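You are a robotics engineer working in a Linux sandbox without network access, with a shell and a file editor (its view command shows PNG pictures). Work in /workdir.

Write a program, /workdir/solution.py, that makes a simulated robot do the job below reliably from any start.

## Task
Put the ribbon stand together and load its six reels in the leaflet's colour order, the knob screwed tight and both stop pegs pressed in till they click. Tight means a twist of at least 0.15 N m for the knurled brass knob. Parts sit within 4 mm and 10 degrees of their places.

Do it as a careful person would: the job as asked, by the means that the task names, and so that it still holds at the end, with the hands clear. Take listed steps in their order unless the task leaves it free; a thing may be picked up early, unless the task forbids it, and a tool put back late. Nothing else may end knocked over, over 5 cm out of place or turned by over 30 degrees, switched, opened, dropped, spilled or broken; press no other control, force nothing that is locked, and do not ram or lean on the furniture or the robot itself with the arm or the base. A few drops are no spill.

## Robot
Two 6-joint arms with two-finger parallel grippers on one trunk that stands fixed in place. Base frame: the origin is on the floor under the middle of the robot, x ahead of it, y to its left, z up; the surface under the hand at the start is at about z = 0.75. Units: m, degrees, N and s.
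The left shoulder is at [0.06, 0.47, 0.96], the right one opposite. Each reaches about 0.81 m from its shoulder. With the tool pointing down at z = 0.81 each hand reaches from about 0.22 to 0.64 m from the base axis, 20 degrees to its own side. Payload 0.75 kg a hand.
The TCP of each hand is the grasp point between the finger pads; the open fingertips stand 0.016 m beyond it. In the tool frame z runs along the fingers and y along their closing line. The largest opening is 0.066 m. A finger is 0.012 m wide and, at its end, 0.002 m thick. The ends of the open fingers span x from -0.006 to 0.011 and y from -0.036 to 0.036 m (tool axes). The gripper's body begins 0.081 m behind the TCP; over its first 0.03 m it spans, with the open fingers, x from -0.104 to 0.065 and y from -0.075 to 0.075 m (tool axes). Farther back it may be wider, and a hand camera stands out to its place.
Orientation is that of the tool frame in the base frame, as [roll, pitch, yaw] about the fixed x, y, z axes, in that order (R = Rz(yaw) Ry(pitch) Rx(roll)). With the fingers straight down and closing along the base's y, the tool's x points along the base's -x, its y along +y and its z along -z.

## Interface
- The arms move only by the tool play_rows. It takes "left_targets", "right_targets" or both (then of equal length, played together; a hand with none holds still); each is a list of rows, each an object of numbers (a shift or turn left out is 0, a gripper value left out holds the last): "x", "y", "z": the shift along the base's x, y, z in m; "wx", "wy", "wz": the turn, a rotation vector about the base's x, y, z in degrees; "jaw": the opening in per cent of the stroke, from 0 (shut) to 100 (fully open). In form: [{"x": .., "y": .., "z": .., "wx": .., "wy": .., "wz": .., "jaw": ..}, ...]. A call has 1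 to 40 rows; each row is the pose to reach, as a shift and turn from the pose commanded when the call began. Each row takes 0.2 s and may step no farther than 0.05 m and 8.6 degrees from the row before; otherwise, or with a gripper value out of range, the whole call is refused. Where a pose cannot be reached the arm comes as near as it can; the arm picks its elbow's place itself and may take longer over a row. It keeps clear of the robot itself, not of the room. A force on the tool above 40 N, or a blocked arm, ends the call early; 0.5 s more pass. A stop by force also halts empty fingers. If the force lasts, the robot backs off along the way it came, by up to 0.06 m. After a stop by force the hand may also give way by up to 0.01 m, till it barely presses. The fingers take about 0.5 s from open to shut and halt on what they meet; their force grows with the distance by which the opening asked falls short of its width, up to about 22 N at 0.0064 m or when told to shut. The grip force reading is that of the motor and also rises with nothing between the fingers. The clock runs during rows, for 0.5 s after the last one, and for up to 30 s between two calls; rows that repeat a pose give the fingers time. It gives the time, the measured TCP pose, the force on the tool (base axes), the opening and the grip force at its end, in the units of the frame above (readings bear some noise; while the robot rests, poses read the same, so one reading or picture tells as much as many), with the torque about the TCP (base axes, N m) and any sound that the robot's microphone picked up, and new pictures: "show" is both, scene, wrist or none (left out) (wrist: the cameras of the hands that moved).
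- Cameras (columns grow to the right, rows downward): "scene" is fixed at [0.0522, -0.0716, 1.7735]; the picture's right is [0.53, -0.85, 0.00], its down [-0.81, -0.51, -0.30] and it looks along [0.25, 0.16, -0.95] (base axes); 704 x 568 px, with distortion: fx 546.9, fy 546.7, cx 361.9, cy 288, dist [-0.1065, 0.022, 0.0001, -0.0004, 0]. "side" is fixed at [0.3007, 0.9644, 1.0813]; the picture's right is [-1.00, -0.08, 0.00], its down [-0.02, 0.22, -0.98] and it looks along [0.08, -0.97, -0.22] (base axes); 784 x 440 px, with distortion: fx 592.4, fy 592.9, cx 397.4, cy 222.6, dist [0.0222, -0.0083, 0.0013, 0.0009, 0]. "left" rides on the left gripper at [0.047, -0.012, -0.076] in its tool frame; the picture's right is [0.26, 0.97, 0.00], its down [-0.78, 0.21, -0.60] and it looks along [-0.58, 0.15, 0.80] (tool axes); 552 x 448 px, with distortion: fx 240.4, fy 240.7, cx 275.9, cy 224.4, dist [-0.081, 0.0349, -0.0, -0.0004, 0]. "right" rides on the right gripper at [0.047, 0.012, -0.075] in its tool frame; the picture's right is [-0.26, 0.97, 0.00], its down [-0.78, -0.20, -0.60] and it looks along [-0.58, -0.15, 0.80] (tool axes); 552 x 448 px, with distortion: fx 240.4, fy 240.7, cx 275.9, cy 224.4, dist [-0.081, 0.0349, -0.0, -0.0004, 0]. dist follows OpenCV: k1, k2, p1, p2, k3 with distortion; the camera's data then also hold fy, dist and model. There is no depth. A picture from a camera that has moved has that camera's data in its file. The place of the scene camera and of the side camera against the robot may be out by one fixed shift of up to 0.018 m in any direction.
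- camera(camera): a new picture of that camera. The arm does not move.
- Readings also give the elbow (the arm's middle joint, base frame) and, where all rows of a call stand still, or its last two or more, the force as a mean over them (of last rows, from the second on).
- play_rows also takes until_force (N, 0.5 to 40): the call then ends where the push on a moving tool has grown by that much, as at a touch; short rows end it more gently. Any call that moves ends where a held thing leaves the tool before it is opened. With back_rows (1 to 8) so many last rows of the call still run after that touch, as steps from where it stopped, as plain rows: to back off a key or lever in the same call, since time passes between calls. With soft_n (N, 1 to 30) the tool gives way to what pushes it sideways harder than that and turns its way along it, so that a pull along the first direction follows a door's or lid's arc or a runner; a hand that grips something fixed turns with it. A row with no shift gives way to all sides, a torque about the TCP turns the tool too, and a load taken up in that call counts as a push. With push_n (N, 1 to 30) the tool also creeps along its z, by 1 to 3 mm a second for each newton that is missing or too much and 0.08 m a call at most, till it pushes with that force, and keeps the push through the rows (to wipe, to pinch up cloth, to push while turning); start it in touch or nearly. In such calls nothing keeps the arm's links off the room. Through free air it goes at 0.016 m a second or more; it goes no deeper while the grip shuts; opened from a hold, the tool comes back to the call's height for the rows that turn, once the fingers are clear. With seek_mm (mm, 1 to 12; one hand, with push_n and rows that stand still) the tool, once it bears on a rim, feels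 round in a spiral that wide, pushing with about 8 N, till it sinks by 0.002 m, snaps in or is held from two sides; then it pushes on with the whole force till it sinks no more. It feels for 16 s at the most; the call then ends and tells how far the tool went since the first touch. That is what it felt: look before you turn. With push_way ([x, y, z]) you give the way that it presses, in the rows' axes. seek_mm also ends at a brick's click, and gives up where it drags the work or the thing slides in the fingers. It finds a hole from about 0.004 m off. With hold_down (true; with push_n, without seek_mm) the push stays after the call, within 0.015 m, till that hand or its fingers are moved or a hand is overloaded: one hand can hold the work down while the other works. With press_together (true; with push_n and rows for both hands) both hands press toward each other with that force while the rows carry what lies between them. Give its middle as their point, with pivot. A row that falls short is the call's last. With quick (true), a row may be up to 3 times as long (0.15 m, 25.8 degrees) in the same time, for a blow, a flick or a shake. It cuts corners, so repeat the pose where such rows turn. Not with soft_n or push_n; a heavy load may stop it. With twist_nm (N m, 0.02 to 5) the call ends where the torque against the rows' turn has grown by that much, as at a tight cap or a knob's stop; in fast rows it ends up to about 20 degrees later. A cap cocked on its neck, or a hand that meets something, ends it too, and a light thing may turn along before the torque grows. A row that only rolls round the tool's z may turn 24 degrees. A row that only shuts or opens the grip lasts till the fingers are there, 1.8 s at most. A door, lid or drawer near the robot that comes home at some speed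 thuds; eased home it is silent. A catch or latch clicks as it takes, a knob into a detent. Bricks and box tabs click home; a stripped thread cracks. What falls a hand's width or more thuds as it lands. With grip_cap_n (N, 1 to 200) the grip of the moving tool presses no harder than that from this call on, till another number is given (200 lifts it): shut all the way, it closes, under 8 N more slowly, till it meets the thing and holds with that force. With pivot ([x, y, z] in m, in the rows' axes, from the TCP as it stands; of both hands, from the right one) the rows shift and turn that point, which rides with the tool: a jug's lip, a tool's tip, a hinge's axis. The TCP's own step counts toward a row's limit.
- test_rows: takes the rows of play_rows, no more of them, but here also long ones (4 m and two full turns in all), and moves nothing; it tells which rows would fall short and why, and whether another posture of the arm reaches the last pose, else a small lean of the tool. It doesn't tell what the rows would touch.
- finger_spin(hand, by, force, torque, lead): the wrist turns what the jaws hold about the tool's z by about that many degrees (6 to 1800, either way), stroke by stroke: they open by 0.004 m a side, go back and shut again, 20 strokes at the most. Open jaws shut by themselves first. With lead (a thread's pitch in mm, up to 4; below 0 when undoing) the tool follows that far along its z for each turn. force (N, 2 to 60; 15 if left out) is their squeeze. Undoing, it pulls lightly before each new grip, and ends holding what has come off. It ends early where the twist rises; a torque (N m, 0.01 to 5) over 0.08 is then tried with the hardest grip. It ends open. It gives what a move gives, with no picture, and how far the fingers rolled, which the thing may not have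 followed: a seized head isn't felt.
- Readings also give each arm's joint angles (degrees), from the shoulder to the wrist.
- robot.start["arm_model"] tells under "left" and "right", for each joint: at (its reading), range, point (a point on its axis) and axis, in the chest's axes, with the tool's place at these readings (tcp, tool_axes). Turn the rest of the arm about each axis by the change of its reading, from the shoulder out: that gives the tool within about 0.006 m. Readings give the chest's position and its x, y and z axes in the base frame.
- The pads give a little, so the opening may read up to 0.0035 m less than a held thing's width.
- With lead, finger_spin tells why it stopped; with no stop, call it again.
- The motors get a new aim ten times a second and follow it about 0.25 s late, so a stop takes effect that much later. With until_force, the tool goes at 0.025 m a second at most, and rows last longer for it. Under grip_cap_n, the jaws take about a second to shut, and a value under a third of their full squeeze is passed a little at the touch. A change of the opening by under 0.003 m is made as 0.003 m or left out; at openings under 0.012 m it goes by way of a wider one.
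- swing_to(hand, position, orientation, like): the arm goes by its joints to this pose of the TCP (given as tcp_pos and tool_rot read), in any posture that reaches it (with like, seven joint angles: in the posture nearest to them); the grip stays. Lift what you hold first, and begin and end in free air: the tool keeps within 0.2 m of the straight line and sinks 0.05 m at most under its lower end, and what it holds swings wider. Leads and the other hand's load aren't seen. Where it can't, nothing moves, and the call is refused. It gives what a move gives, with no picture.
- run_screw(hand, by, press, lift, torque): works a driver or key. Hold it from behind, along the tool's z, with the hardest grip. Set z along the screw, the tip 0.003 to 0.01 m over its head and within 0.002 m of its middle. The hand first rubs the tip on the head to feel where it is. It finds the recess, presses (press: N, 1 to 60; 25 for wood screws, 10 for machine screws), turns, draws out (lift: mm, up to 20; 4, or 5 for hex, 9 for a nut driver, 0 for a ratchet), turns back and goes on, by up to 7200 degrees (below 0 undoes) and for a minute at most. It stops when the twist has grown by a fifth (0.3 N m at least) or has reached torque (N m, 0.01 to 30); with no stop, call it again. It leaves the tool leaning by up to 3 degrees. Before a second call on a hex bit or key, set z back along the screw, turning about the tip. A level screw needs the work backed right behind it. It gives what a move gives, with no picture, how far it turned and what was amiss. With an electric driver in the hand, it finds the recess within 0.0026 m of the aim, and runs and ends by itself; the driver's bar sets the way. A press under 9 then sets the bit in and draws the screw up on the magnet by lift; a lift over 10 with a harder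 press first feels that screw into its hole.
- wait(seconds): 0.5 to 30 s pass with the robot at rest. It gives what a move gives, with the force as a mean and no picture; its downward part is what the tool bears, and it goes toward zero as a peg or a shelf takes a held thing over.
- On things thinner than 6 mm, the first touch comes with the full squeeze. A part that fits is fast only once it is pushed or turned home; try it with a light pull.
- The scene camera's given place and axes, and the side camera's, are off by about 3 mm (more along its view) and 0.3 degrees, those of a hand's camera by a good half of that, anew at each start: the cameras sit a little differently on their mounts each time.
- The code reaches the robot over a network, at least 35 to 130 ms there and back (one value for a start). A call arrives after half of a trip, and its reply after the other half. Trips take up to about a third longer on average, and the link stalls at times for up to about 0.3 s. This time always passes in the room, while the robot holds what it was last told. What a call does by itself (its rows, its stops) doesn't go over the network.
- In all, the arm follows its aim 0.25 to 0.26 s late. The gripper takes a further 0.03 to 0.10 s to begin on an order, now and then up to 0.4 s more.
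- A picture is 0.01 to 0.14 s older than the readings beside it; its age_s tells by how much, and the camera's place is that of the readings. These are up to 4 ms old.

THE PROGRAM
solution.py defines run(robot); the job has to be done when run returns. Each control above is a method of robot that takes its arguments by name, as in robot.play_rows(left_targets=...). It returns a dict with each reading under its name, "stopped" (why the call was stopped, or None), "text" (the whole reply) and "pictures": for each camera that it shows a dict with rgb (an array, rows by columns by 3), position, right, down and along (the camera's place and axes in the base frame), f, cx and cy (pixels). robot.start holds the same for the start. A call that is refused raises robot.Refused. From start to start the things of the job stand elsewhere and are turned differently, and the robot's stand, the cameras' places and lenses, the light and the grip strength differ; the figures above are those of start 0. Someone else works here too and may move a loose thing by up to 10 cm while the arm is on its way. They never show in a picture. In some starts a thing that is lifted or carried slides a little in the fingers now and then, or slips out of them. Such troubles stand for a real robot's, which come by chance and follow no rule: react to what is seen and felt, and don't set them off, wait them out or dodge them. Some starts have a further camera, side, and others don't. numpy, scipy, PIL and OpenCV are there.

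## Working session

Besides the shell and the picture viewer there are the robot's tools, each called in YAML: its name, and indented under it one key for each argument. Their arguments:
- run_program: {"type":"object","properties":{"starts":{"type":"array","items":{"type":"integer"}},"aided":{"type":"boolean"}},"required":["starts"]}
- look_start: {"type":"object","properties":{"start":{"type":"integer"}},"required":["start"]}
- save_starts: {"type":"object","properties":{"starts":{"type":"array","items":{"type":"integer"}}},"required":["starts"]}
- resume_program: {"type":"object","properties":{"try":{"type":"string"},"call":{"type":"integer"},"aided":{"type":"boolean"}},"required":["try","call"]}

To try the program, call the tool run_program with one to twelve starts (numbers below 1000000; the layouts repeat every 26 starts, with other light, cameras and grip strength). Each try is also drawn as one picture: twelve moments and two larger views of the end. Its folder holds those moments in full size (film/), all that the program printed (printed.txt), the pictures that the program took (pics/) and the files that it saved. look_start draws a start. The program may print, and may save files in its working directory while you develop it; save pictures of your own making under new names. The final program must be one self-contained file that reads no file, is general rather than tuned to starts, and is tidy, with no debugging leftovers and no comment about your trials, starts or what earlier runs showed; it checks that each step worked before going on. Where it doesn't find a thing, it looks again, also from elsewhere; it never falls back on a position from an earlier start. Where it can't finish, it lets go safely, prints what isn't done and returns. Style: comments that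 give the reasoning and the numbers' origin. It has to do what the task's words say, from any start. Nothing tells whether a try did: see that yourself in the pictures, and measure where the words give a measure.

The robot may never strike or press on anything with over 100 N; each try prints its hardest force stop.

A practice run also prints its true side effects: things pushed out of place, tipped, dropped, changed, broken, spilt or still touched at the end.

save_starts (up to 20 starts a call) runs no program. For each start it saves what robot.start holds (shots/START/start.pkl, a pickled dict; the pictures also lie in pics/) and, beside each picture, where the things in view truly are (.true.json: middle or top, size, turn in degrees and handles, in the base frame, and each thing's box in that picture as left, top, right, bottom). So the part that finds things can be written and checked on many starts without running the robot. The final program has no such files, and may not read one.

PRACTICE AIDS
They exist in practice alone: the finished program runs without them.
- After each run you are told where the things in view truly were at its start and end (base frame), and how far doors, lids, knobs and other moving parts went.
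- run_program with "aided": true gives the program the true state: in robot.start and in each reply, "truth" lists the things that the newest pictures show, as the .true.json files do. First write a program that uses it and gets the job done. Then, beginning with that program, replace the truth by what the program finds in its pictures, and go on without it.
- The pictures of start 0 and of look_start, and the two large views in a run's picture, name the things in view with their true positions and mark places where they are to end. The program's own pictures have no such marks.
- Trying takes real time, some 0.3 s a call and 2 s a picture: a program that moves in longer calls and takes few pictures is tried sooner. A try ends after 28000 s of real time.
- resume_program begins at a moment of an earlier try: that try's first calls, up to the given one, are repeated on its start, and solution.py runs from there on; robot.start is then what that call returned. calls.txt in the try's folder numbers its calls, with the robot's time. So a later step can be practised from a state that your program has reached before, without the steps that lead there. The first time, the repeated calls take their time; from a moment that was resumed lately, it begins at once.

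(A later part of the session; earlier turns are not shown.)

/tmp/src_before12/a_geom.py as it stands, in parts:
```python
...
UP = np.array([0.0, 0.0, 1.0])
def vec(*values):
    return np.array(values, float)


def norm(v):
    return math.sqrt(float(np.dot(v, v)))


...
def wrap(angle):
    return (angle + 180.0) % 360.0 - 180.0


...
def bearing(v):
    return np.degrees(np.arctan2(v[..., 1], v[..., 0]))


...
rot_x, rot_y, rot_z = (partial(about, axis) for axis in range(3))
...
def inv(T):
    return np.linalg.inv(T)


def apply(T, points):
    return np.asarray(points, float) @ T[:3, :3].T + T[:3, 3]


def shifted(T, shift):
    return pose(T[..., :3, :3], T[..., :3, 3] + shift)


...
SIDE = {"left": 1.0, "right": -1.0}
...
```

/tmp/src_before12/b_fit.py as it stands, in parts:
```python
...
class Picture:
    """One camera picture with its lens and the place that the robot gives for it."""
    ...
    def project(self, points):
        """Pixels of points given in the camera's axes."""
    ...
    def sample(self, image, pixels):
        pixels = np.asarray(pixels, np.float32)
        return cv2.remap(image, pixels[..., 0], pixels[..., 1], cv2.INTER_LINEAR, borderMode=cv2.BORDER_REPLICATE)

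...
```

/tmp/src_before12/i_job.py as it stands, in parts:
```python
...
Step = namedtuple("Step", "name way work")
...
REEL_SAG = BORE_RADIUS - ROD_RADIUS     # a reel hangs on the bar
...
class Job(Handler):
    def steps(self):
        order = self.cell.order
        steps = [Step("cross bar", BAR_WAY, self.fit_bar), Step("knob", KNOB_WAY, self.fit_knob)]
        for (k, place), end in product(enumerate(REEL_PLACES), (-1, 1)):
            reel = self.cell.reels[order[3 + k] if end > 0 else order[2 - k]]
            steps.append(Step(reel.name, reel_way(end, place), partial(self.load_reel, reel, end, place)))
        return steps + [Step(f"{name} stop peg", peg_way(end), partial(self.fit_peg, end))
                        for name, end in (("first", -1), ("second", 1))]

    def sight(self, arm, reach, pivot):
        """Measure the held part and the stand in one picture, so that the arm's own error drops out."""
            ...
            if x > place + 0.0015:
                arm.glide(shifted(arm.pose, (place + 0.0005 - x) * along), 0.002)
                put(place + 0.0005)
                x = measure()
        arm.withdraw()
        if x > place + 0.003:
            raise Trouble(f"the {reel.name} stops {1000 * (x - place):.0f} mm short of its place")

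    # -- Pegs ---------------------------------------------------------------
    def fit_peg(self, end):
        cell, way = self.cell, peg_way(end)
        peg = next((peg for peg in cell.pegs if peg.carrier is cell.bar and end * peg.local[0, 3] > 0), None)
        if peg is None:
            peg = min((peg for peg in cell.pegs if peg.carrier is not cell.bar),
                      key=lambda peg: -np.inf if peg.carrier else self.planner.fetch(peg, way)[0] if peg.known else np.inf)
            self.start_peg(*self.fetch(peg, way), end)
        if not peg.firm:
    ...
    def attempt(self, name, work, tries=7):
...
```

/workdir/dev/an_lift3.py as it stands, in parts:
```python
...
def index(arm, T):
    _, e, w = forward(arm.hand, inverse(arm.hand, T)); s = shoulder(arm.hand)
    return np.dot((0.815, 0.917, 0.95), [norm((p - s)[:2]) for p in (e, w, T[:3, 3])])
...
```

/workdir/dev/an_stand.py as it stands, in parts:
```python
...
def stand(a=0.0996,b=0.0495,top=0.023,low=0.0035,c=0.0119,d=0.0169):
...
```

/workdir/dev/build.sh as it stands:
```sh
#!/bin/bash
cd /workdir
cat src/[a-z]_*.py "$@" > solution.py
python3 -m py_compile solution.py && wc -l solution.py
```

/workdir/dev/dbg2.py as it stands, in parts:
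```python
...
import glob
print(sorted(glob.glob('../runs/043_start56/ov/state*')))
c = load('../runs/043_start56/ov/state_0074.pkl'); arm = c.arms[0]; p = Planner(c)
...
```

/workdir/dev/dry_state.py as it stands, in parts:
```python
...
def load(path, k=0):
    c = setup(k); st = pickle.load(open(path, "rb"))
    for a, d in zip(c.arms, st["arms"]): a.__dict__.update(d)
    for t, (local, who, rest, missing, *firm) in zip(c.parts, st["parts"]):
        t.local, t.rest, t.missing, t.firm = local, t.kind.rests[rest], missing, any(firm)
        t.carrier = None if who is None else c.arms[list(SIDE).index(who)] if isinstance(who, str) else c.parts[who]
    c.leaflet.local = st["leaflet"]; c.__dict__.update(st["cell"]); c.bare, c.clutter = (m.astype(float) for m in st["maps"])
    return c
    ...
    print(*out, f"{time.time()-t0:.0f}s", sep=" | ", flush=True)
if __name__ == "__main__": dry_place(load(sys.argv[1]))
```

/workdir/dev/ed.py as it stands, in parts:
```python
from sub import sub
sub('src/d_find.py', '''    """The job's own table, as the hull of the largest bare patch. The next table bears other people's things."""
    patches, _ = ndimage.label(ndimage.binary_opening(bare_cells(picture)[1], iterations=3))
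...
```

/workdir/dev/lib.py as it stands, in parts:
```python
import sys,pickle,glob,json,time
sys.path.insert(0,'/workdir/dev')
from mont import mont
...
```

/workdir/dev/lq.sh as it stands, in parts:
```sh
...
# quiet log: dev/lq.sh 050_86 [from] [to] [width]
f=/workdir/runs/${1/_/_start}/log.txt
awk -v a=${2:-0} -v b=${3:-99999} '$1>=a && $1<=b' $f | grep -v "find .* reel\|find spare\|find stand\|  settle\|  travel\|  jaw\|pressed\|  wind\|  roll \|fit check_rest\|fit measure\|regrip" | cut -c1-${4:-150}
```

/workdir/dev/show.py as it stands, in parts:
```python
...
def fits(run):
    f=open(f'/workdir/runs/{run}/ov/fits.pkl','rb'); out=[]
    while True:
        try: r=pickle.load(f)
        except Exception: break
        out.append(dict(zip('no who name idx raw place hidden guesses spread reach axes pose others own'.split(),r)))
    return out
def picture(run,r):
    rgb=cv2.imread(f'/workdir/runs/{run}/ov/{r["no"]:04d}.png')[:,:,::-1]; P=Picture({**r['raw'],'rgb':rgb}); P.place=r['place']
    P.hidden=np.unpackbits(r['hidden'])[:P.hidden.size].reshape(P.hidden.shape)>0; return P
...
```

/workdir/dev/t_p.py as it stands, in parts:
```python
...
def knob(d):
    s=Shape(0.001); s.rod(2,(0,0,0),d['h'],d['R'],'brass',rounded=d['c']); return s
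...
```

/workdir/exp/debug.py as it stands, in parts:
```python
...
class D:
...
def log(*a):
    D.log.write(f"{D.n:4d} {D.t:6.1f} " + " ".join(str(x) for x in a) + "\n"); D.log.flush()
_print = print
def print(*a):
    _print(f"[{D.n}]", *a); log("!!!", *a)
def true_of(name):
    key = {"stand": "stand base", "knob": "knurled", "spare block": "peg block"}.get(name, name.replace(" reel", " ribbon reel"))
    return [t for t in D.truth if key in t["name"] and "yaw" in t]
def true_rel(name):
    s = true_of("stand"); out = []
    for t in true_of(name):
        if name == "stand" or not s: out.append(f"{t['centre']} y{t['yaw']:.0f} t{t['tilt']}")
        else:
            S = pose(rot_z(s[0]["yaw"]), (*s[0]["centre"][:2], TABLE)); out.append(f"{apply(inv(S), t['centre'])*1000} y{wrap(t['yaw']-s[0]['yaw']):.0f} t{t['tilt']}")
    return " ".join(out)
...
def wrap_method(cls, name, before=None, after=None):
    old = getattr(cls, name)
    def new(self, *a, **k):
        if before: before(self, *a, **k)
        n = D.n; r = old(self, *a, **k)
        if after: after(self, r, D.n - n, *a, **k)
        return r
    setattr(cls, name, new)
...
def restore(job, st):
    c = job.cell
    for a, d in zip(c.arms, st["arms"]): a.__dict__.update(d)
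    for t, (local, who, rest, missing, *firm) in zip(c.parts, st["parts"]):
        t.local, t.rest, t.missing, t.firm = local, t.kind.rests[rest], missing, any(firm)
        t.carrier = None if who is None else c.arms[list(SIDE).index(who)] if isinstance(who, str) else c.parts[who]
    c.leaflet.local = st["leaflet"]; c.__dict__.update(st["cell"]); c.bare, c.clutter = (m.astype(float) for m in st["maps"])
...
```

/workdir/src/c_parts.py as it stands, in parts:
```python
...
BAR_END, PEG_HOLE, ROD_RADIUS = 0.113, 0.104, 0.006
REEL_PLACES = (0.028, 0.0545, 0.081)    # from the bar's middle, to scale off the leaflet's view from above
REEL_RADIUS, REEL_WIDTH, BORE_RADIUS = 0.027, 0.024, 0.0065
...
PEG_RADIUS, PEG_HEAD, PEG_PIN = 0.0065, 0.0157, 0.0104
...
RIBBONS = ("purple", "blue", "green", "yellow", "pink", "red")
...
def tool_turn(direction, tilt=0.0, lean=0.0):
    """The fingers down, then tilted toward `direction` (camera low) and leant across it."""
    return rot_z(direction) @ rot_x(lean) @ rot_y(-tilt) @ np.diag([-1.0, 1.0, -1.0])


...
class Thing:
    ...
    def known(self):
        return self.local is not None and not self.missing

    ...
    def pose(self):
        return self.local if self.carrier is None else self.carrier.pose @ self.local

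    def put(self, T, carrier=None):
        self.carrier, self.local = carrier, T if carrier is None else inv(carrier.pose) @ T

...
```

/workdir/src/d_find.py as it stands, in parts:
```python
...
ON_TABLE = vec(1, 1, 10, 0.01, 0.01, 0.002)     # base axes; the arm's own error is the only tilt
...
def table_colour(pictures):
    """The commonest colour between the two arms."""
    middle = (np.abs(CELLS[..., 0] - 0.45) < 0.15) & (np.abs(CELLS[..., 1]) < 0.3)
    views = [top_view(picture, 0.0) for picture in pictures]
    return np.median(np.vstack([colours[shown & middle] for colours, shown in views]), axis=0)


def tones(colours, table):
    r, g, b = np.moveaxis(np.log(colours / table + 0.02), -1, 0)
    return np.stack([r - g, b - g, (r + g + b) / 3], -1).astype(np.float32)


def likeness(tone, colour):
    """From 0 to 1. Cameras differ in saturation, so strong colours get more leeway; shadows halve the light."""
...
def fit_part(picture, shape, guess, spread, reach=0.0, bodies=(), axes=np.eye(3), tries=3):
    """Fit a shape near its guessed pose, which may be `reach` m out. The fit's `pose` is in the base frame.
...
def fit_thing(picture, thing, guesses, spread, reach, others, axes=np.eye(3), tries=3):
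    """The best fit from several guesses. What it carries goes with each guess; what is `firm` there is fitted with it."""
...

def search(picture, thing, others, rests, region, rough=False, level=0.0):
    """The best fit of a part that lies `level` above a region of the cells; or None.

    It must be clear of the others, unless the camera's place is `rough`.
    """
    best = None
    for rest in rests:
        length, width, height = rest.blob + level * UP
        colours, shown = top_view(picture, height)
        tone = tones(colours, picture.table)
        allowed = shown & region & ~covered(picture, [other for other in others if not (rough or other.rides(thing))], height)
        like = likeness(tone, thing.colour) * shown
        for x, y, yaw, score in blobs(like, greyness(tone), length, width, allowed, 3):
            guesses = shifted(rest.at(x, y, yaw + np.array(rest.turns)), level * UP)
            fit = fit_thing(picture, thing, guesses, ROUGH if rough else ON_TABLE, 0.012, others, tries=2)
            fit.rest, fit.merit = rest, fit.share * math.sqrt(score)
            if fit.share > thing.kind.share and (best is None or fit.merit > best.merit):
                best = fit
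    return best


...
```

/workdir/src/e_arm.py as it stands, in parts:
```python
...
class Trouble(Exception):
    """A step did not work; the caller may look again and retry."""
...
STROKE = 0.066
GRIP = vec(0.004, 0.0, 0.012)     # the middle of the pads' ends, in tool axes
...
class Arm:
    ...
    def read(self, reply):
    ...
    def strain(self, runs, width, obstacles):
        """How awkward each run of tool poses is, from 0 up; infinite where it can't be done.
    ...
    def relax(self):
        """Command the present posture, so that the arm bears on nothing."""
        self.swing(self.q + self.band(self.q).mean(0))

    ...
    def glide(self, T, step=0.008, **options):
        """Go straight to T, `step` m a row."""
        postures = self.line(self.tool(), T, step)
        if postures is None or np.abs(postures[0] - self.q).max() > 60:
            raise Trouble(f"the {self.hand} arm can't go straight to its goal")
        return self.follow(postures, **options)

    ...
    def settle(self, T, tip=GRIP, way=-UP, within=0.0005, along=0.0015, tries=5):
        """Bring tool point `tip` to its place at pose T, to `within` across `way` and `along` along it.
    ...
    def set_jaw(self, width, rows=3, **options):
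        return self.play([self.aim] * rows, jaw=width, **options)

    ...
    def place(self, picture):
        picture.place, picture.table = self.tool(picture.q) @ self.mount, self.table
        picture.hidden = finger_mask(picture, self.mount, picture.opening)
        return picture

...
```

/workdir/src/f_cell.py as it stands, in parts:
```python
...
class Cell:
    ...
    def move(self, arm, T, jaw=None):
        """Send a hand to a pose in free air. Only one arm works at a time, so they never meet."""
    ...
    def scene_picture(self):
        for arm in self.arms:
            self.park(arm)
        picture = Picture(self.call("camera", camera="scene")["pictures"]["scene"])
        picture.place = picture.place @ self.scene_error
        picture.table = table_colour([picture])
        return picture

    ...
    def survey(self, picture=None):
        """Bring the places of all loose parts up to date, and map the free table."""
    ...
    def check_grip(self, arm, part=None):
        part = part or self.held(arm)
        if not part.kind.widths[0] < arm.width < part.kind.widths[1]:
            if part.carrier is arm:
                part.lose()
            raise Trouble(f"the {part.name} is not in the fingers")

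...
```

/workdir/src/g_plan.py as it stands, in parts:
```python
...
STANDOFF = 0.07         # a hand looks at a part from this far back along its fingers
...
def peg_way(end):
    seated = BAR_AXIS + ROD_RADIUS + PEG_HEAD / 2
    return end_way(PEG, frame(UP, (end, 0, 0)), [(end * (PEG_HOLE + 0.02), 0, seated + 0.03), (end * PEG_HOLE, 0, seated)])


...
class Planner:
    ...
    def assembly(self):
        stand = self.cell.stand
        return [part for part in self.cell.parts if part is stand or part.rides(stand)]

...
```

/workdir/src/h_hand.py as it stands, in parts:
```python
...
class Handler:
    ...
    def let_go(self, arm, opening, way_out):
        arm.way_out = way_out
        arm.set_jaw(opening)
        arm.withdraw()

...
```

View /workdir/v/a.png

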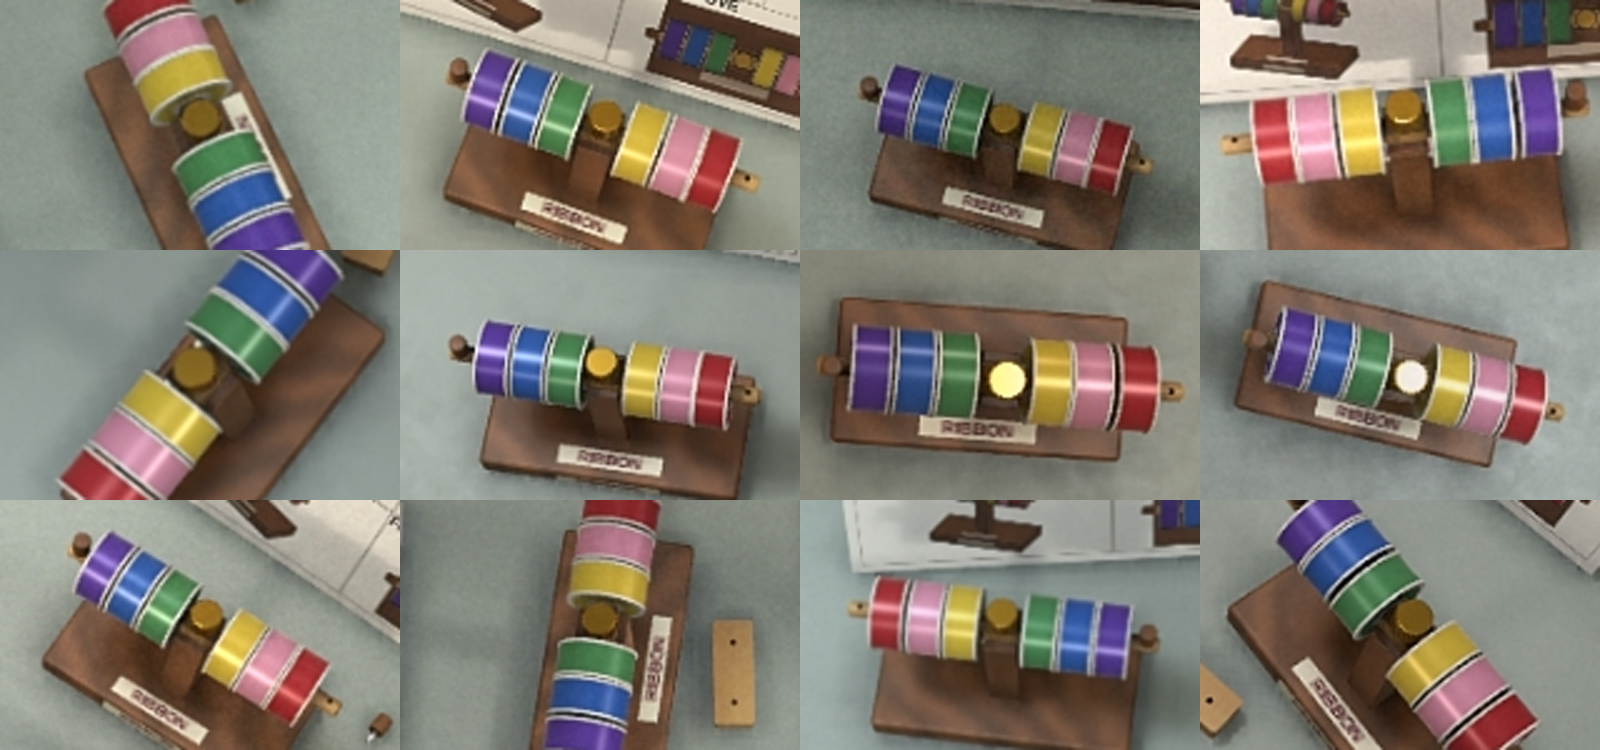

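```bash
cd /workdir; cat > dev/t_insp.py <<'EOF'
import os; os.chdir('/workdir/dev'); import sys,re; sys.path.insert(0,'.')
s=open('dry_state.py').read(); exec(s[:s.index('if __name__')])
def scene(run,c):
    f=sorted(glob.glob(run+'/pics/*_scene.json'),key=lambda f:int(os.path.basename(f).split('_')[0]))[-2]
    d=json.load(open(f)); d['rgb']=cv2.imread(f[:-5]+'.png')[:,:,::-1]; P=Picture(d); P.place=P.place@c.scene_error; P.table=table_colour([P]); return P
def ribbon_place(picture, bar, near, R, W):
    eye = apply(inv(bar), picture.place[:3, 3])
    x, turn = np.meshgrid(near + np.linspace(-0.02, 0.02, 81), math.atan2(eye[2], eye[1]) + np.linspace(-0.7, 0.7, 15))
    points = np.stack([x, R * np.cos(turn), R * np.sin(turn) - REEL_SAG], -1)
    tone = tones(picture.sample(picture.soft, picture.project(apply(inv(picture.place) @ bar, points))), picture.table)
    own = np.median(tone[:, 32:49], axis=1, keepdims=True)
    like = np.exp(-0.5 * ((tone - own)[..., :2] ** 2).sum(-1) / (W * np.linalg.norm(own[..., :2], axis=-1) + 0.02) ** 2).mean(0)
    middle = x[0, np.convolve(like - 0.5, np.ones(41), "same").argmax()]
    weights = like * (np.abs(x[0] - middle) < 0.012)
    cols = [likeness(own, c).mean() for c in RIBBONS]
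    return weights @ x[0] / weights.sum(), RIBBONS[int(np.argmax(cols))], weights.sum() / 2, max(cols)
if __name__=='__main__':
  data=[]
  for run in sorted(glob.glob('/workdir/runs/04[235]_start*')):
    m=re.search(r'END \[(.*?)\] ',open(run+'/log.txt').read().replace('np.float64(','').replace(')',''))
    if not m: continue
    true=np.array(eval(m.group(1))); c=load(sorted(glob.glob(run+'/ov/state*'))[-1])
    if not all(r.firm for r in c.reels.values()): continue
    P=scene(run,c); fit=fit_thing(P,c.stand,[c.stand.pose],ON_TABLE*(.2,.2,1,1,1,1),0.0,c.known(c.stand)); data.append((run,c,P,fit.pose@c.bar.local,true))
  for R,W,off in ((0.0255,0.3,0),(0.0255,0.2,0),(0.0255,0.45,0),(0.0265,0.3,0),(0.0255,0.3,0.004),(0.0255,0.3,-0.004)):
    E=[];N=[];bad=0
    for run,c,P,B,true in data:
        o=[ribbon_place(P,B,c.reels[k].local[0,3]+off,R,W) for k in c.order]
        E.append([1000*a[0] for a in o]-true); N.append([(a[2],a[3]) for a in o]); bad+=sum(a[1]!=k for a,k in zip(o,c.order))
    E=np.array(E); print(R,W,off,len(E),E.mean(0).round(1),E.std(0).round(2),np.abs(E).max(0).round(1),'rel',(E-E.mean(1,keepdims=True)).std(0).round(2),'bad',bad,np.min(N,0).T.round(2).tolist())
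EOF
python3 dev/t_insp.py
```

```text
0.0255 0.3 0 18 [-0.3 -0.3 -0.1  0.1  0.3  0.4] [0.76 0.75 0.69 0.6  0.57 0.6 ] [2.1 2.1 1.9 1.4 1.2 1.5] rel [0.34 0.22 0.27 0.24 0.32 0.28] bad 0 [[17.739999771118164, 17.31999969482422, 17.200000762939453, 17.290000915527344, 19.59000015258789, 17.030000686645508], [0.6100000143051147, 0.75, 0.7900000214576721, 0.25999999046325684, 0.3499999940395355, 0.6399999856948853]]
0.0255 0.2 0 18 [-0.3 -0.3 -0.1  0.1  0.3  0.4] [0.77 0.75 0.69 0.59 0.58 0.61] [2.1 2.1 1.9 1.3 1.2 1.5] rel [0.34 0.21 0.28 0.25 0.32 0.28] bad 0 [[16.059999465942383, 15.720000267028809, 15.710000038146973, 15.5600004196167, 17.850000381469727, 15.449999809265137], [0.6100000143051147, 0.75, 0.7900000214576721, 0.25999999046325684, 0.3499999940395355, 0.6399999856948853]]
0.0255 0.45 0 18 [-0.3 -0.3 -0.1  0.2  0.3  0.4] [0.76 0.75 0.68 0.62 0.54 0.6 ] [2.1 2.1 2.  1.4 1.2 1.6] rel [0.33 0.22 0.27 0.23 0.31 0.3 ] bad 0 [[19.860000610351562, 19.3700008392334, 19.149999618530273, 19.3700008392334, 21.399999618530273, 19.18000030517578], [0.6100000143051147, 0.75, 0.7900000214576721, 0.25999999046325684, 0.3499999940395355, 0.6399999856948853]]
0.0265 0.3 0 18 [-0.2 -0.2 -0.   0.1  0.2  0.3] [0.68 0.73 0.67 0.57 0.59 0.63] [1.9 2.  1.8 1.3 1.5 1.8] rel [0.33 0.23 0.28 0.25 0.33 0.27] bad 0 [[17.700000762939453, 17.290000915527344, 17.15999984741211, 17.280000686645508, 19.549999237060547, 17.010000228881836], [0.6200000047683716, 0.75, 0.800000011920929, 0.25999999046325684, 0.3499999940395355, 0.6499999761581421]]
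0.0255 0.3 0.004 18 [-0.3 -0.3 -0.1  0.1  0.3  0.4] [0.77 0.75 0.69 0.59 0.58 0.6 ] [2.1 2.1 1.9 1.3 1.3 1.5] rel [0.34 0.22 0.27 0.24 0.34 0.28] bad 0 [[17.780000686645508, 17.309999465942383, 17.190000534057617, 17.399999618530273, 19.6200008392334, 17.139999389648438], [0.6200000047683716, 0.7599999904632568, 0.7799999713897705, 0.2800000011920929, 0.3700000047683716, 0.6399999856948853]]
0.0255 0.3 -0.004 18 [-0.3 -0.3 -0.1  0.1  0.3  0.4] [0.77 0.75 0.69 0.6  0.58 0.61] [2.1 2.1 1.9 1.4 1.3 1.6] rel [0.34 0.22 0.28 0.25 0.33 0.29] bad 0 [[17.920000076293945, 17.530000686645508, 17.350000381469727, 17.389999389648438, 19.559999465942383, 17.0], [0.6200000047683716, 0.7599999904632568, 0.800000011920929, 0.27000001072883606, 0.3499999940395355, 0.6499999761581421]]
```

```bash
cd /workdir; cat > dev/t_insp2.py <<'EOF'
s=open('/workdir/dev/t_insp.py').read(); exec(s[:s.rindex("if __name__=='__main__'")])
data=[]
for run in sorted(glob.glob('/workdir/runs/04[235]_start*')):
    m=re.search(r'END \[(.*?)\] ',open(run+'/log.txt').read().replace('np.float64(','').replace(')',''))
    if not m: continue
    true=np.array(eval(m.group(1))); c=load(sorted(glob.glob(run+'/ov/state*'))[-1])
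    if not all(r.firm for r in c.reels.values()): continue
    data.append((run,c,scene(run,c),true))
def A(c,P,k): return fit_thing(P,c.stand,[c.stand.pose],ON_TABLE*(k,k,1,1,1,1),0.0,c.known(c.stand)).pose
def va(c,P): return A(c,P,.2)@c.bar.local
def vb(c,P): return A(c,P,1)@c.bar.local
def vc(c,P):
    keep=c.stand.local; c.stand.put(A(c,P,.2))
    f=fit_thing(P,c.knob,[c.knob.pose],vec(.1,.1,.1,.002,.002,.0005),0.0,c.known(c.knob)); B=shifted(c.bar.pose,(f.pose-c.knob.pose)[:3,3]); c.stand.local=keep; return B
def vd(c,P):
    keep=c.stand.local; c.stand.put(A(c,P,.2))
    f=fit_part(P,c.bar.shape,c.bar.pose,vec(.1,.1,1,.002,.002,.0005),bodies=[(t.shape,t.pose) for t in c.known(c.bar)]); c.stand.local=keep; return f.pose
def ve(c,P):
    for r in c.reels.values(): r.firm=False
    B=va(c,P)
    for r in c.reels.values(): r.firm=True
    return B
for v in (va,vb,vc,vd,ve):
    E=[]
    for run,c,P,true in data:
        B=v(c,P); E.append([1000*ribbon_place(P,B,c.reels[k].local[0,3],0.0265,0.3)[0] for k in c.order]-true)
    E=np.array(E); print(v.__name__,E.mean(1).round(1),E.std().round(2))
print(np.array([d[3] for d in data]))
EOF
python3 dev/t_insp2.py
```

```text
va [-0.7  0.6  0.1 -0.4 -1.4 -0.8  0.1  0.6  0.7  0.   0.2 -0.1 -0.   0.1  0.8  0.1  0.8 -0.5] 0.68
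vb [-0.6  0.6 -0.4 -0.  -1.1 -1.5  0.3  0.7  0.6  0.8  0.5 -0.1 -0.2  0.5  0.7  0.2  1.3 -0.5] 0.76
vc [-0.4  0.6  0.1  0.1 -0.9 -1.  -0.3  0.8  0.7  0.3  0.3 -0.5 -0.   0.1  0.6  0.2  0.5 -1. ] 0.66
vd [-0.3  0.5 -0.7 -0.4 -1.  -0.4 -0.3  0.4  0.5  0.2  0.1  0.3 -0.4  0.4 -0.1  0.2  1.4 -0.2] 0.63
ve [-0.4  0.6  0.  -0.4 -1.1  0.5 -0.2  0.5  0.7 -0.2  0.3  0.2  0.4  0.1  1.2  0.2  0.9 -0.5] 0.65
[[-80.1 -53.1 -27.1  29.   53.   81. ]
 [-81.2 -54.1 -28.1  28.1  54.1  79.2]
 [-79.8 -53.2 -27.7  28.6  55.3  79.8]
 [-80.4 -52.2 -27.2  27.2  54.2  79.4]
 [-79.6 -52.6 -27.9  28.9  53.6  80.5]
 [-77.  -51.  -25.   30.   56.   80. ]
 [-80.3 -54.2 -28.1  28.1  53.2  80.3]
 [-80.  -53.8 -28.5  27.2  53.8  80. ]
 [-81.2 -55.1 -28.1  28.1  53.1  78.2]
 [-80.1 -52.6 -27.3  27.4  53.8  80.1]
 [-79.2 -53.9 -28.4  28.4  54.7  81.2]
 [-80.8 -55.3 -27.7  26.7  53.2  79.8]
 [-80.  -54.  -28.   29.   55.   80. ]
 [-80.  -52.  -27.   28.   55.   81. ]
 [-80.1 -54.4 -28.8  27.9  52.6  79.1]
 [-80.  -54.  -28.   28.   54.   80. ]
 [-80.5 -54.6 -28.9  26.9  54.6  79.6]
 [-79.1 -53.8 -28.4  29.3  54.6  80.9]]
```

```bash
cd /workdir; cp -r src /tmp/src_before13; cat > /tmp/e1.py <<'EOF'
import sys; sys.path.insert(0,'/workdir/dev'); from sub import sub
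sub('src/d_find.py','''def search(picture, thing, others, rests, region''','''def ribbon_place(picture, bar, reel):
    """How far along a bar at this pose the picture shows a reel's ribbon, good to 0.6 mm from the scene camera."""
    eye = apply(inv(bar), picture.place[:3, 3])
    x, turn = np.meshgrid(reel.local[0, 3] + np.linspace(-0.02, 0.02, 81), bearing(eye[1:]) + np.linspace(-40, 40, 15))
    points = np.stack([x, REEL_RADIUS * np.cos(np.radians(turn)), REEL_RADIUS * np.sin(np.radians(turn))], -1)
    tone = tones(picture.sample(picture.soft, picture.project(apply(inv(picture.place) @ bar, points))), picture.table)
    own = np.median(tone[:, 32:49], axis=1, keepdims=True)
    if max(RIBBONS, key=lambda colour: likeness(own, colour).mean()) != reel.colour:
        return None
    # The satin shines in streaks along the bar, so each streak is held against its own middle.
    like = np.exp(-0.5 * ((tone - own)[..., :2] ** 2).sum(-1) / (0.3 * np.hypot(own[..., 0], own[..., 1]) + 0.02) ** 2).mean(0)
    weights = like * (np.abs(x[0] - x[0, np.convolve(like - 0.5, np.ones(41), "same").argmax()]) < REEL_WIDTH / 2)
    return weights @ x[0] / weights.sum()


def search(picture, thing, others, rests, region''')
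sub('src/i_job.py','''    # -- Pegs ----''','''    def check_reels(self):
        """Later work may have nudged a reel. One that is over 2.8 mm off its place is slid back."""
        cell, stand = self.cell, self.cell.stand
        reels = [cell.reels[colour] for colour in cell.order]
        places = vec(*(-place for place in REEL_PLACES[::-1]), *REEL_PLACES)
        for _ in range(6):
            picture = cell.scene_picture()
            cell.survey(picture)
            fit = fit_thing(picture, stand, [stand.pose], ON_TABLE * (0.2, 0.2, 1, 1, 1, 1), 0.0, cell.known(stand))
            for reel in reels:
                x = ribbon_place(picture, fit.pose @ cell.bar.local, reel)
                if x is None:
                    raise Trouble(f"the {reel.name} is not to be seen on the bar")
                reel.local[0, 3] = x
            misses = vec(*(reel.local[0, 3] for reel in reels)) - places
            if np.abs(misses).max() < 0.0028:
                return
            self.slide_reel(reels[np.abs(misses).argmax()], -misses[np.abs(misses).argmax()])
        raise Trouble("a reel does not stay in its place")

    def slide_reel(self, reel, shift):
        """Take a reel by its rim from above, and move it along the bar."""
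        cell, bar = self.cell, self.cell.bar
        turns = np.array([tool_turn(*angles) for angles in product((0, 180), (0, 20, -20), (0, 25, -25))])
        tools = pose(turns, reel.local[:3, 3])[:, None] @ pose(None, [-GRIP, -GRIP - STANDOFF * UP])
        obstacles = cell.obstacles(*self.planner.assembly())
        costs = np.array([arm.strain(bar.pose @ tools, STROKE, obstacles) for arm in cell.arms])
        which, best = np.unravel_index(costs.argmin(), costs.shape)
        arm, (tool, standoff) = cell.arms[which], tools[best]
        cell.move(arm, bar.pose @ standoff, STROKE)
        arm.way_out = arm.pose
        self.sight(arm, 0.02, apply(bar.local, reel.local[:3, 3]))
        arm.settle(bar.pose @ tool, way=arm.pose[:3, 2], within=0.001, tries=3)
        arm.set_jaw(0.0, 4)
        cell.check_grip(arm, reel)
        arm.glide(shifted(arm.pose, shift * bar.pose[:3, 0]), 0.002)
        arm.relax()
        reel.local[0, 3] += shift
        self.let_go(arm, STROKE, arm.pose @ pose(None, (0, 0, -STANDOFF)))

    # -- Pegs ----''')
sub('src/i_job.py','''        return steps + [Step(f"{name} stop peg", peg_way(end), partial(self.fit_peg, end))
                        for name, end in (("first", -1), ("second", 1))]
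''','''        for name, end in (("first", -1), ("second", 1)):
            steps.append(Step(f"{name} stop peg", peg_way(end), partial(self.fit_peg, end)))
        return steps + [Step("checking the reels' places", peg_way(1), self.check_reels)]
''')
EOF
python3 /tmp/e1.py; sed -n 36,50p src/a_geom.py; cat exp/k4.py; ls runs | tail -30; grep -c . runs/043_start61/calls.txt; tail -3 runs/043_start61/log.txt; ls runs/043_start61/ov/state*
```

```text
def heading(angle):
    return vec(math.cos(math.radians(angle)), math.sin(math.radians(angle)), 0.0)


def bearing(v):
    return np.degrees(np.arctan2(v[..., 1], v[..., 0]))


def angle_between(a, b):
    return math.degrees(math.acos(max(-1.0, min(1.0, unit(a) @ unit(b)))))


def rot(rotvec):

def resumed(robot, path):
    os.makedirs("ov", exist_ok=True); D.log = open("log.txt", "w"); D.fits = open("ov/fits.pkl", "wb")
    st = pickle.load(open(path, "rb"))
    robot.start = robot.wait(seconds=0.5); robot.start["pictures"] = {h: robot.camera(camera=h)["pictures"][h] for h in SIDE}
    job = Job(Cell(robot)); keep = [(a.q, a.aim, a.width) for a in job.cell.arms]; restore(job, st)
    for a, k in zip(job.cell.arms, keep): a.q, a.aim, a.width = k
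    return job
def run(robot):
    path, which = open("/workdir/v/which.txt").read().split()
    job = resumed(robot, path); cell = job.cell
    for p in cell.parts: p.missing = True
    try:
        for name in which.split(","):
            part, way = dict(bar=(cell.bar, BAR_WAY), knob=(cell.knob, KNOB_WAY))[name]; part.fallen = True
            def work():
                cell.survey(); arm, _ = job.fetch(part, way); _print(name, "in hand", true_of(part.name)); job.set_down(arm)
            with suppress(Trouble): job.attempt(name, work, 3)
    except Exception:
        log(traceback.format_exc()); _print(traceback.format_exc()[-600:])
    D.truth = robot.camera(camera="scene")["truth"]
    _print("calls", D.n, true_rel("cross bar"), true_rel("knob"))
043_start63
043_start64
043_start66
043_start67
043_start68
043_start69
043_start71
043_start79
044_start56
045_start57
045_start59
045_start62
045_start70
045_start72
045_start73
045_start74
045_start75
045_start76
045_start77
045_start78
045_start79
046_start101
046_start83
046_start86
046_start91
047_start86
048_start83
049_start86
050_start86
051_start86
797
 796 1194.7   travel right 2 miss [-1.4  0.3  0.5] q [-20.1 -15.2 100.1   0.1  85.2   0.1]
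 796 1194.7 !!! Done: the stand is together, loaded and pegged.
 796 1194.7 END [np.float64(-77.0), np.float64(-51.0), np.float64(-25.0), np.float64(30.0), np.float64(56.0), np.float64(80.0)] [array([104. ,   0.6,   8. ]), array([-104. ,   -0.6,    8. ])] [  0.   0. 139.] y46 t0 [  0.   0. 123.] y-1 t0
runs/043_start61/ov/state_0028.pkl
runs/043_start61/ov/state_0066.pkl
runs/043_start61/ov/state_0138.pkl
runs/043_start61/ov/state_0192.pkl
runs/043_start61/ov/state_0211.pkl
runs/043_start61/ov/state_0398.pkl
runs/043_start61/ov/state_0460.pkl
runs/043_start61/ov/state_0520.pkl
runs/043_start61/ov/state_0560.pkl
runs/043_start61/ov/state_0596.pkl
runs/043_start61/ov/state_0635.pkl
runs/043_start61/ov/state_0659.pkl
runs/043_start61/ov/state_0684.pkl
runs/043_start61/ov/state_0735.pkl
```

```bash
cd /workdir; cat > exp/k5.py <<'EOF'

def resumed(robot, path):
    os.makedirs("ov", exist_ok=True); D.log = open("log.txt", "w"); D.fits = open("ov/fits.pkl", "wb")
    st = pickle.load(open(path, "rb"))
    robot.start = robot.wait(seconds=0.5); robot.start["pictures"] = {h: robot.camera(camera=h)["pictures"][h] for h in SIDE}
    job = Job(Cell(robot)); keep = [(a.q, a.aim, a.width) for a in job.cell.arms]; restore(job, st)
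    for a, k in zip(job.cell.arms, keep): a.q, a.aim, a.width = k
    return job
def ends(job):
    D.truth = job.cell.robot.camera(camera="scene")["truth"]
    b = true_of("cross bar")[0]; B = pose(rot_z(true_of("stand")[0]["yaw"]), b["centre"]); B = pose(rot_z(b["yaw"] + 180 * (abs(wrap(b["yaw"] - bearing(B[:3, 0]))) > 90)), b["centre"])
    _print("TRUE", vec(*[apply(inv(B), true_of(c + " reel")[0]["centre"])[0] * 1000 for c in job.cell.order]), true_rel("stand"))
wrap_method(Job, "slide_reel", before=lambda s, r, x: _print("slide", r.name, f"{x*1000:.1f}", vec(*[s.cell.reels[c].local[0, 3] * 1000 for c in s.cell.order])), after=lambda s, *a: ends(s))
def run(robot):
    job = resumed(robot, "/workdir/runs/043_start61/ov/state_0735.pkl"); cell = job.cell
    peg = next(p for p in cell.pegs if p.carrier is None); peg.firm = True
    peg.put(cell.bar.pose @ pose(None, (PEG_HOLE, 0, ROD_RADIUS + PEG_HEAD / 2)), cell.bar)
    try:
        ends(job); job.attempt("check", job.check_reels, 2)
        for k, shift in ((3, -0.004), (2, -0.005), (5, 0.003), (4, -0.007)):
            job.slide_reel(cell.reels[cell.order[k]], shift); job.attempt("check", job.check_reels, 2)
    except Exception:
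        log(traceback.format_exc()); _print(traceback.format_exc()[-600:])
    _print("calls", D.n)
EOF
dev/build.sh exp/debug.py exp/k5.py
```

```text
2832 solution.py
```

resume_program:
  try: "043_start61"
  call: 796
  aided: true

```text
start 61: the program ran to its end; ended at 1429 s after 143 calls; force stops 0; side effects: none; picture: runs/052_start61/film.png
truly, at the start (base frame, m): ribbon stand base middle [0.461, 0.004, 0.82], turned -85.0 degrees; cross bar middle [0.271, -0.101, 0.758], turned -89.0 degrees; purple ribbon reel middle [0.329, 0.106, 0.762], turned 148.0 degrees; blue ribbon reel middle [0.412, 0.236, 0.762], turned -84.0 degrees; green ribbon reel middle [0.274, -0.282, 0.762], turned -97.0 degrees; yellow ribbon reel middle [0.51, 0.238, 0.762], turned 104.0 degrees; pink ribbon reel middle [0.37, -0.214, 0.762], turned -41.0 degrees; red ribbon reel middle [0.516, -0.189, 0.762], turned 62.0 degrees; knurled brass knob middle [0.556, -0.109, 0.758], turned 171.0 degrees; stop peg middle [0.315, -0.074, 0.756], turned 128.0 degrees; stop peg middle [0.309, -0.03, 0.756], turned 82.0 degrees; peg block middle [0.35, -0.075, 0.758], turned -90.0 degrees; purple album page middle [0.545, -0.44, 0.77], turned -89.0 degrees; spacer strip middle [0.37, -0.45, 0.754], turned -88.0 degrees; spacer strip middle [0.37, -0.503, 0.754], turned -91.0 degrees; spacer strip middle [0.37, -0.556, 0.754], turned -89.0 degrees
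truly, at the end (base frame, m): ribbon stand base middle [0.449, 0.082, 0.82], turned -91.0 degrees; cross bar middle [0.449, 0.082, 0.873], turned -92.0 degrees; purple ribbon reel middle [0.452, 0.163, 0.872], turned 178.0 degrees; blue ribbon reel middle [0.451, 0.137, 0.872], turned 179.0 degrees; green ribbon reel middle [0.45, 0.111, 0.872], turned -2.0 degrees; yellow ribbon reel middle [0.448, 0.057, 0.872], turned 178.0 degrees; pink ribbon reel middle [0.448, 0.029, 0.872], turned -179.0 degrees; red ribbon reel middle [0.447, -0.001, 0.872], turned -2.0 degrees; knurled brass knob middle [0.449, 0.082, 0.889], turned -45.0 degrees; stop peg middle [0.446, -0.022, 0.881], turned -82.0 degrees; stop peg middle [0.452, 0.186, 0.881], turned 84.0 degrees; spacer strip middle [0.37, -0.556, 0.754], turned -89.0 degrees; spacer strip middle [0.37, -0.609, 0.754], turned -92.0 degrees; spacer strip middle [0.37, -0.503, 0.754], turned -91.0 degrees; teal t-shirt middle [0.412, 0.452, 0.772], its own corners (two of the hem, then the upper outer ends) [[0.361, 0.445, 0.755], [0.38, 0.454, 0.752], [0.45, 0.395, 0.751], [0.328, 0.53, 0.751]], the middle of its top edge [0.46, 0.497, 0.752], 23% lying open; spacer strip middle [0.37, -0.45, 0.754], turned -88.0 degrees
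TRUE [-77. -51. -25.  30.  56.  80.] [0.449, 0.082, 0.82] y-91 t0
slide yellow reel -4.0 [-78.2 -52.1 -25.9  29.7  55.5  79.4]
TRUE [-77. -51. -25.  26.  56.  80.] [0.449, 0.082, 0.82] y-91 t0
slide purple reel -3.4 [-77.6 -51.5 -25.3  25.9  56.   79.9]
TRUE [-80. -51. -25.  26.  56.  80.] [0.449, 0.082, 0.82] y-91 t0
slide blue reel -3.1 [-80.3 -51.4 -25.2  26.1  56.   80.1]
TRUE [-80.1 -54.  -25.   26.   56.   80. ] [0.449, 0.082, 0.82] y-91 t0
slide green reel -3.0 [-80.1 -54.  -25.   26.2  56.1  80.2]
TRUE [-80. -54. -28.  26.  56.  80.] [0.449, 0.082, 0.82] y-91 t0
slide green reel -5.0 [-79.9 -53.8 -28.   26.4  56.5  80.5]
TRUE [-81.1 -57.  -33.   26.   56.   80. ] [0.449, 0.082, 0.82] y-91 t0
slide green reel 4.9 [-81.4 -57.2 -32.9  26.5  56.5  80.6]
TRUE [-81.1 -57.  -29.   26.   56.   80. ] [0.449, 0.082, 0.82] y-91 t0
slide red reel 3.0 [-81.5 -57.2 -28.5  26.7  56.7  80.7]
TRUE [-81.1 -57.  -29.   26.   56.   83. ] [0.449, 0.082, 0.82] y-91 t0
slide blue reel 2.8 [-81.6 -57.3 -28.7  26.5  56.3  83.3]
TRUE [-81.1 -55.  -29.   26.   56.   83. ] [0.449, 0.082, 0.82] y-91 t0
slide pink reel -7.0 [-81.5 -54.6 -28.5  26.7  56.4  83.5]
TRUE [-81.1 -55.  -29.   25.   49.   83. ] [0.449, 0.082, 0.82] y-91 t0
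slide pink reel 4.1 [-81.4 -54.5 -28.4  25.8  50.4  83.6]
TRUE [-81.1 -55.  -29.   25.   53.   83. ] [0.449, 0.082, 0.82] y-91 t0
calls 129
```

```bash
cd /workdir; cat > /tmp/e2.py <<'EOF'
import sys; sys.path.insert(0,'/workdir/dev'); from sub import sub
sub('src/i_job.py','''            fit = fit_thing(picture, stand, [stand.pose], ON_TABLE * (0.2, 0.2, 1, 1, 1, 1), 0.0, cell.known(stand))
            for reel in reels:
                x = ribbon_place(picture, fit.pose @ cell.bar.local, reel)
                if x is None:
                    raise Trouble(f"the {reel.name} is not to be seen on the bar")
                reel.local[0, 3] = x
            misses = vec(*(reel.local[0, 3] for reel in reels)) - places
            if np.abs(misses).max() < 0.0028:
''','''            # The reels' edges take part in the stand's fit, so it is done again once they are measured.
            for _ in range(2):
                fit = fit_thing(picture, stand, [stand.pose], ON_TABLE * (0.2, 0.2, 1, 1, 1, 1), 0.0, cell.known(stand))
                for reel in reels:
                    x = ribbon_place(picture, fit.pose @ cell.bar.local, reel)
                    if x is None:
                        raise Trouble(f"the {reel.name} is not to be seen on the bar")
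                    reel.local[0, 3] = x
            misses = vec(*(reel.local[0, 3] for reel in reels)) - places
            if np.abs(misses).max() < 0.0025:
''')
sub('src/i_job.py','One that is over 2.8 mm off its place is slid back.','One that is over 2.5 mm off its place is slid back.')
EOF
python3 /tmp/e2.py; cat >> exp/debug.py <<'EOF'
wrap_method(Job, "slide_reel", before=lambda s, r, x: print("slide", r.name, f"{x*1000:.1f}", vec(*[s.cell.reels[c].local[0, 3] * 1000 for c in s.cell.order])))
EOF
dev/build.sh exp/debug.py; cat dev/st.sh dev/ends.sh
```

```text
2811 solution.py
#!/bin/bash
# st.sh RUN : steps and troubles of each start, compact
for d in /workdir/runs/$1_start*; do echo "## $(basename $d) $(tail -1 $d/log.txt | awk '{print $1, $2}')"; grep -E "STEP|!!!|Traceback|REFUSED" $d/log.txt | awk '{ if ($3=="===") {printf "%s@%s ", $5, $1} else {printf "\n    %s\n", substr($0,1,170)} } END {print ""}'; done
#!/bin/bash
for d in /workdir/runs/$1_start*; do echo -n "$(basename $d) "; grep " END " $d/log.txt | sed -E 's/np.float64//g; s/array//g; s/[()]//g; s/ +/ /g; s/.* END //' | cut -c1-125; done
```

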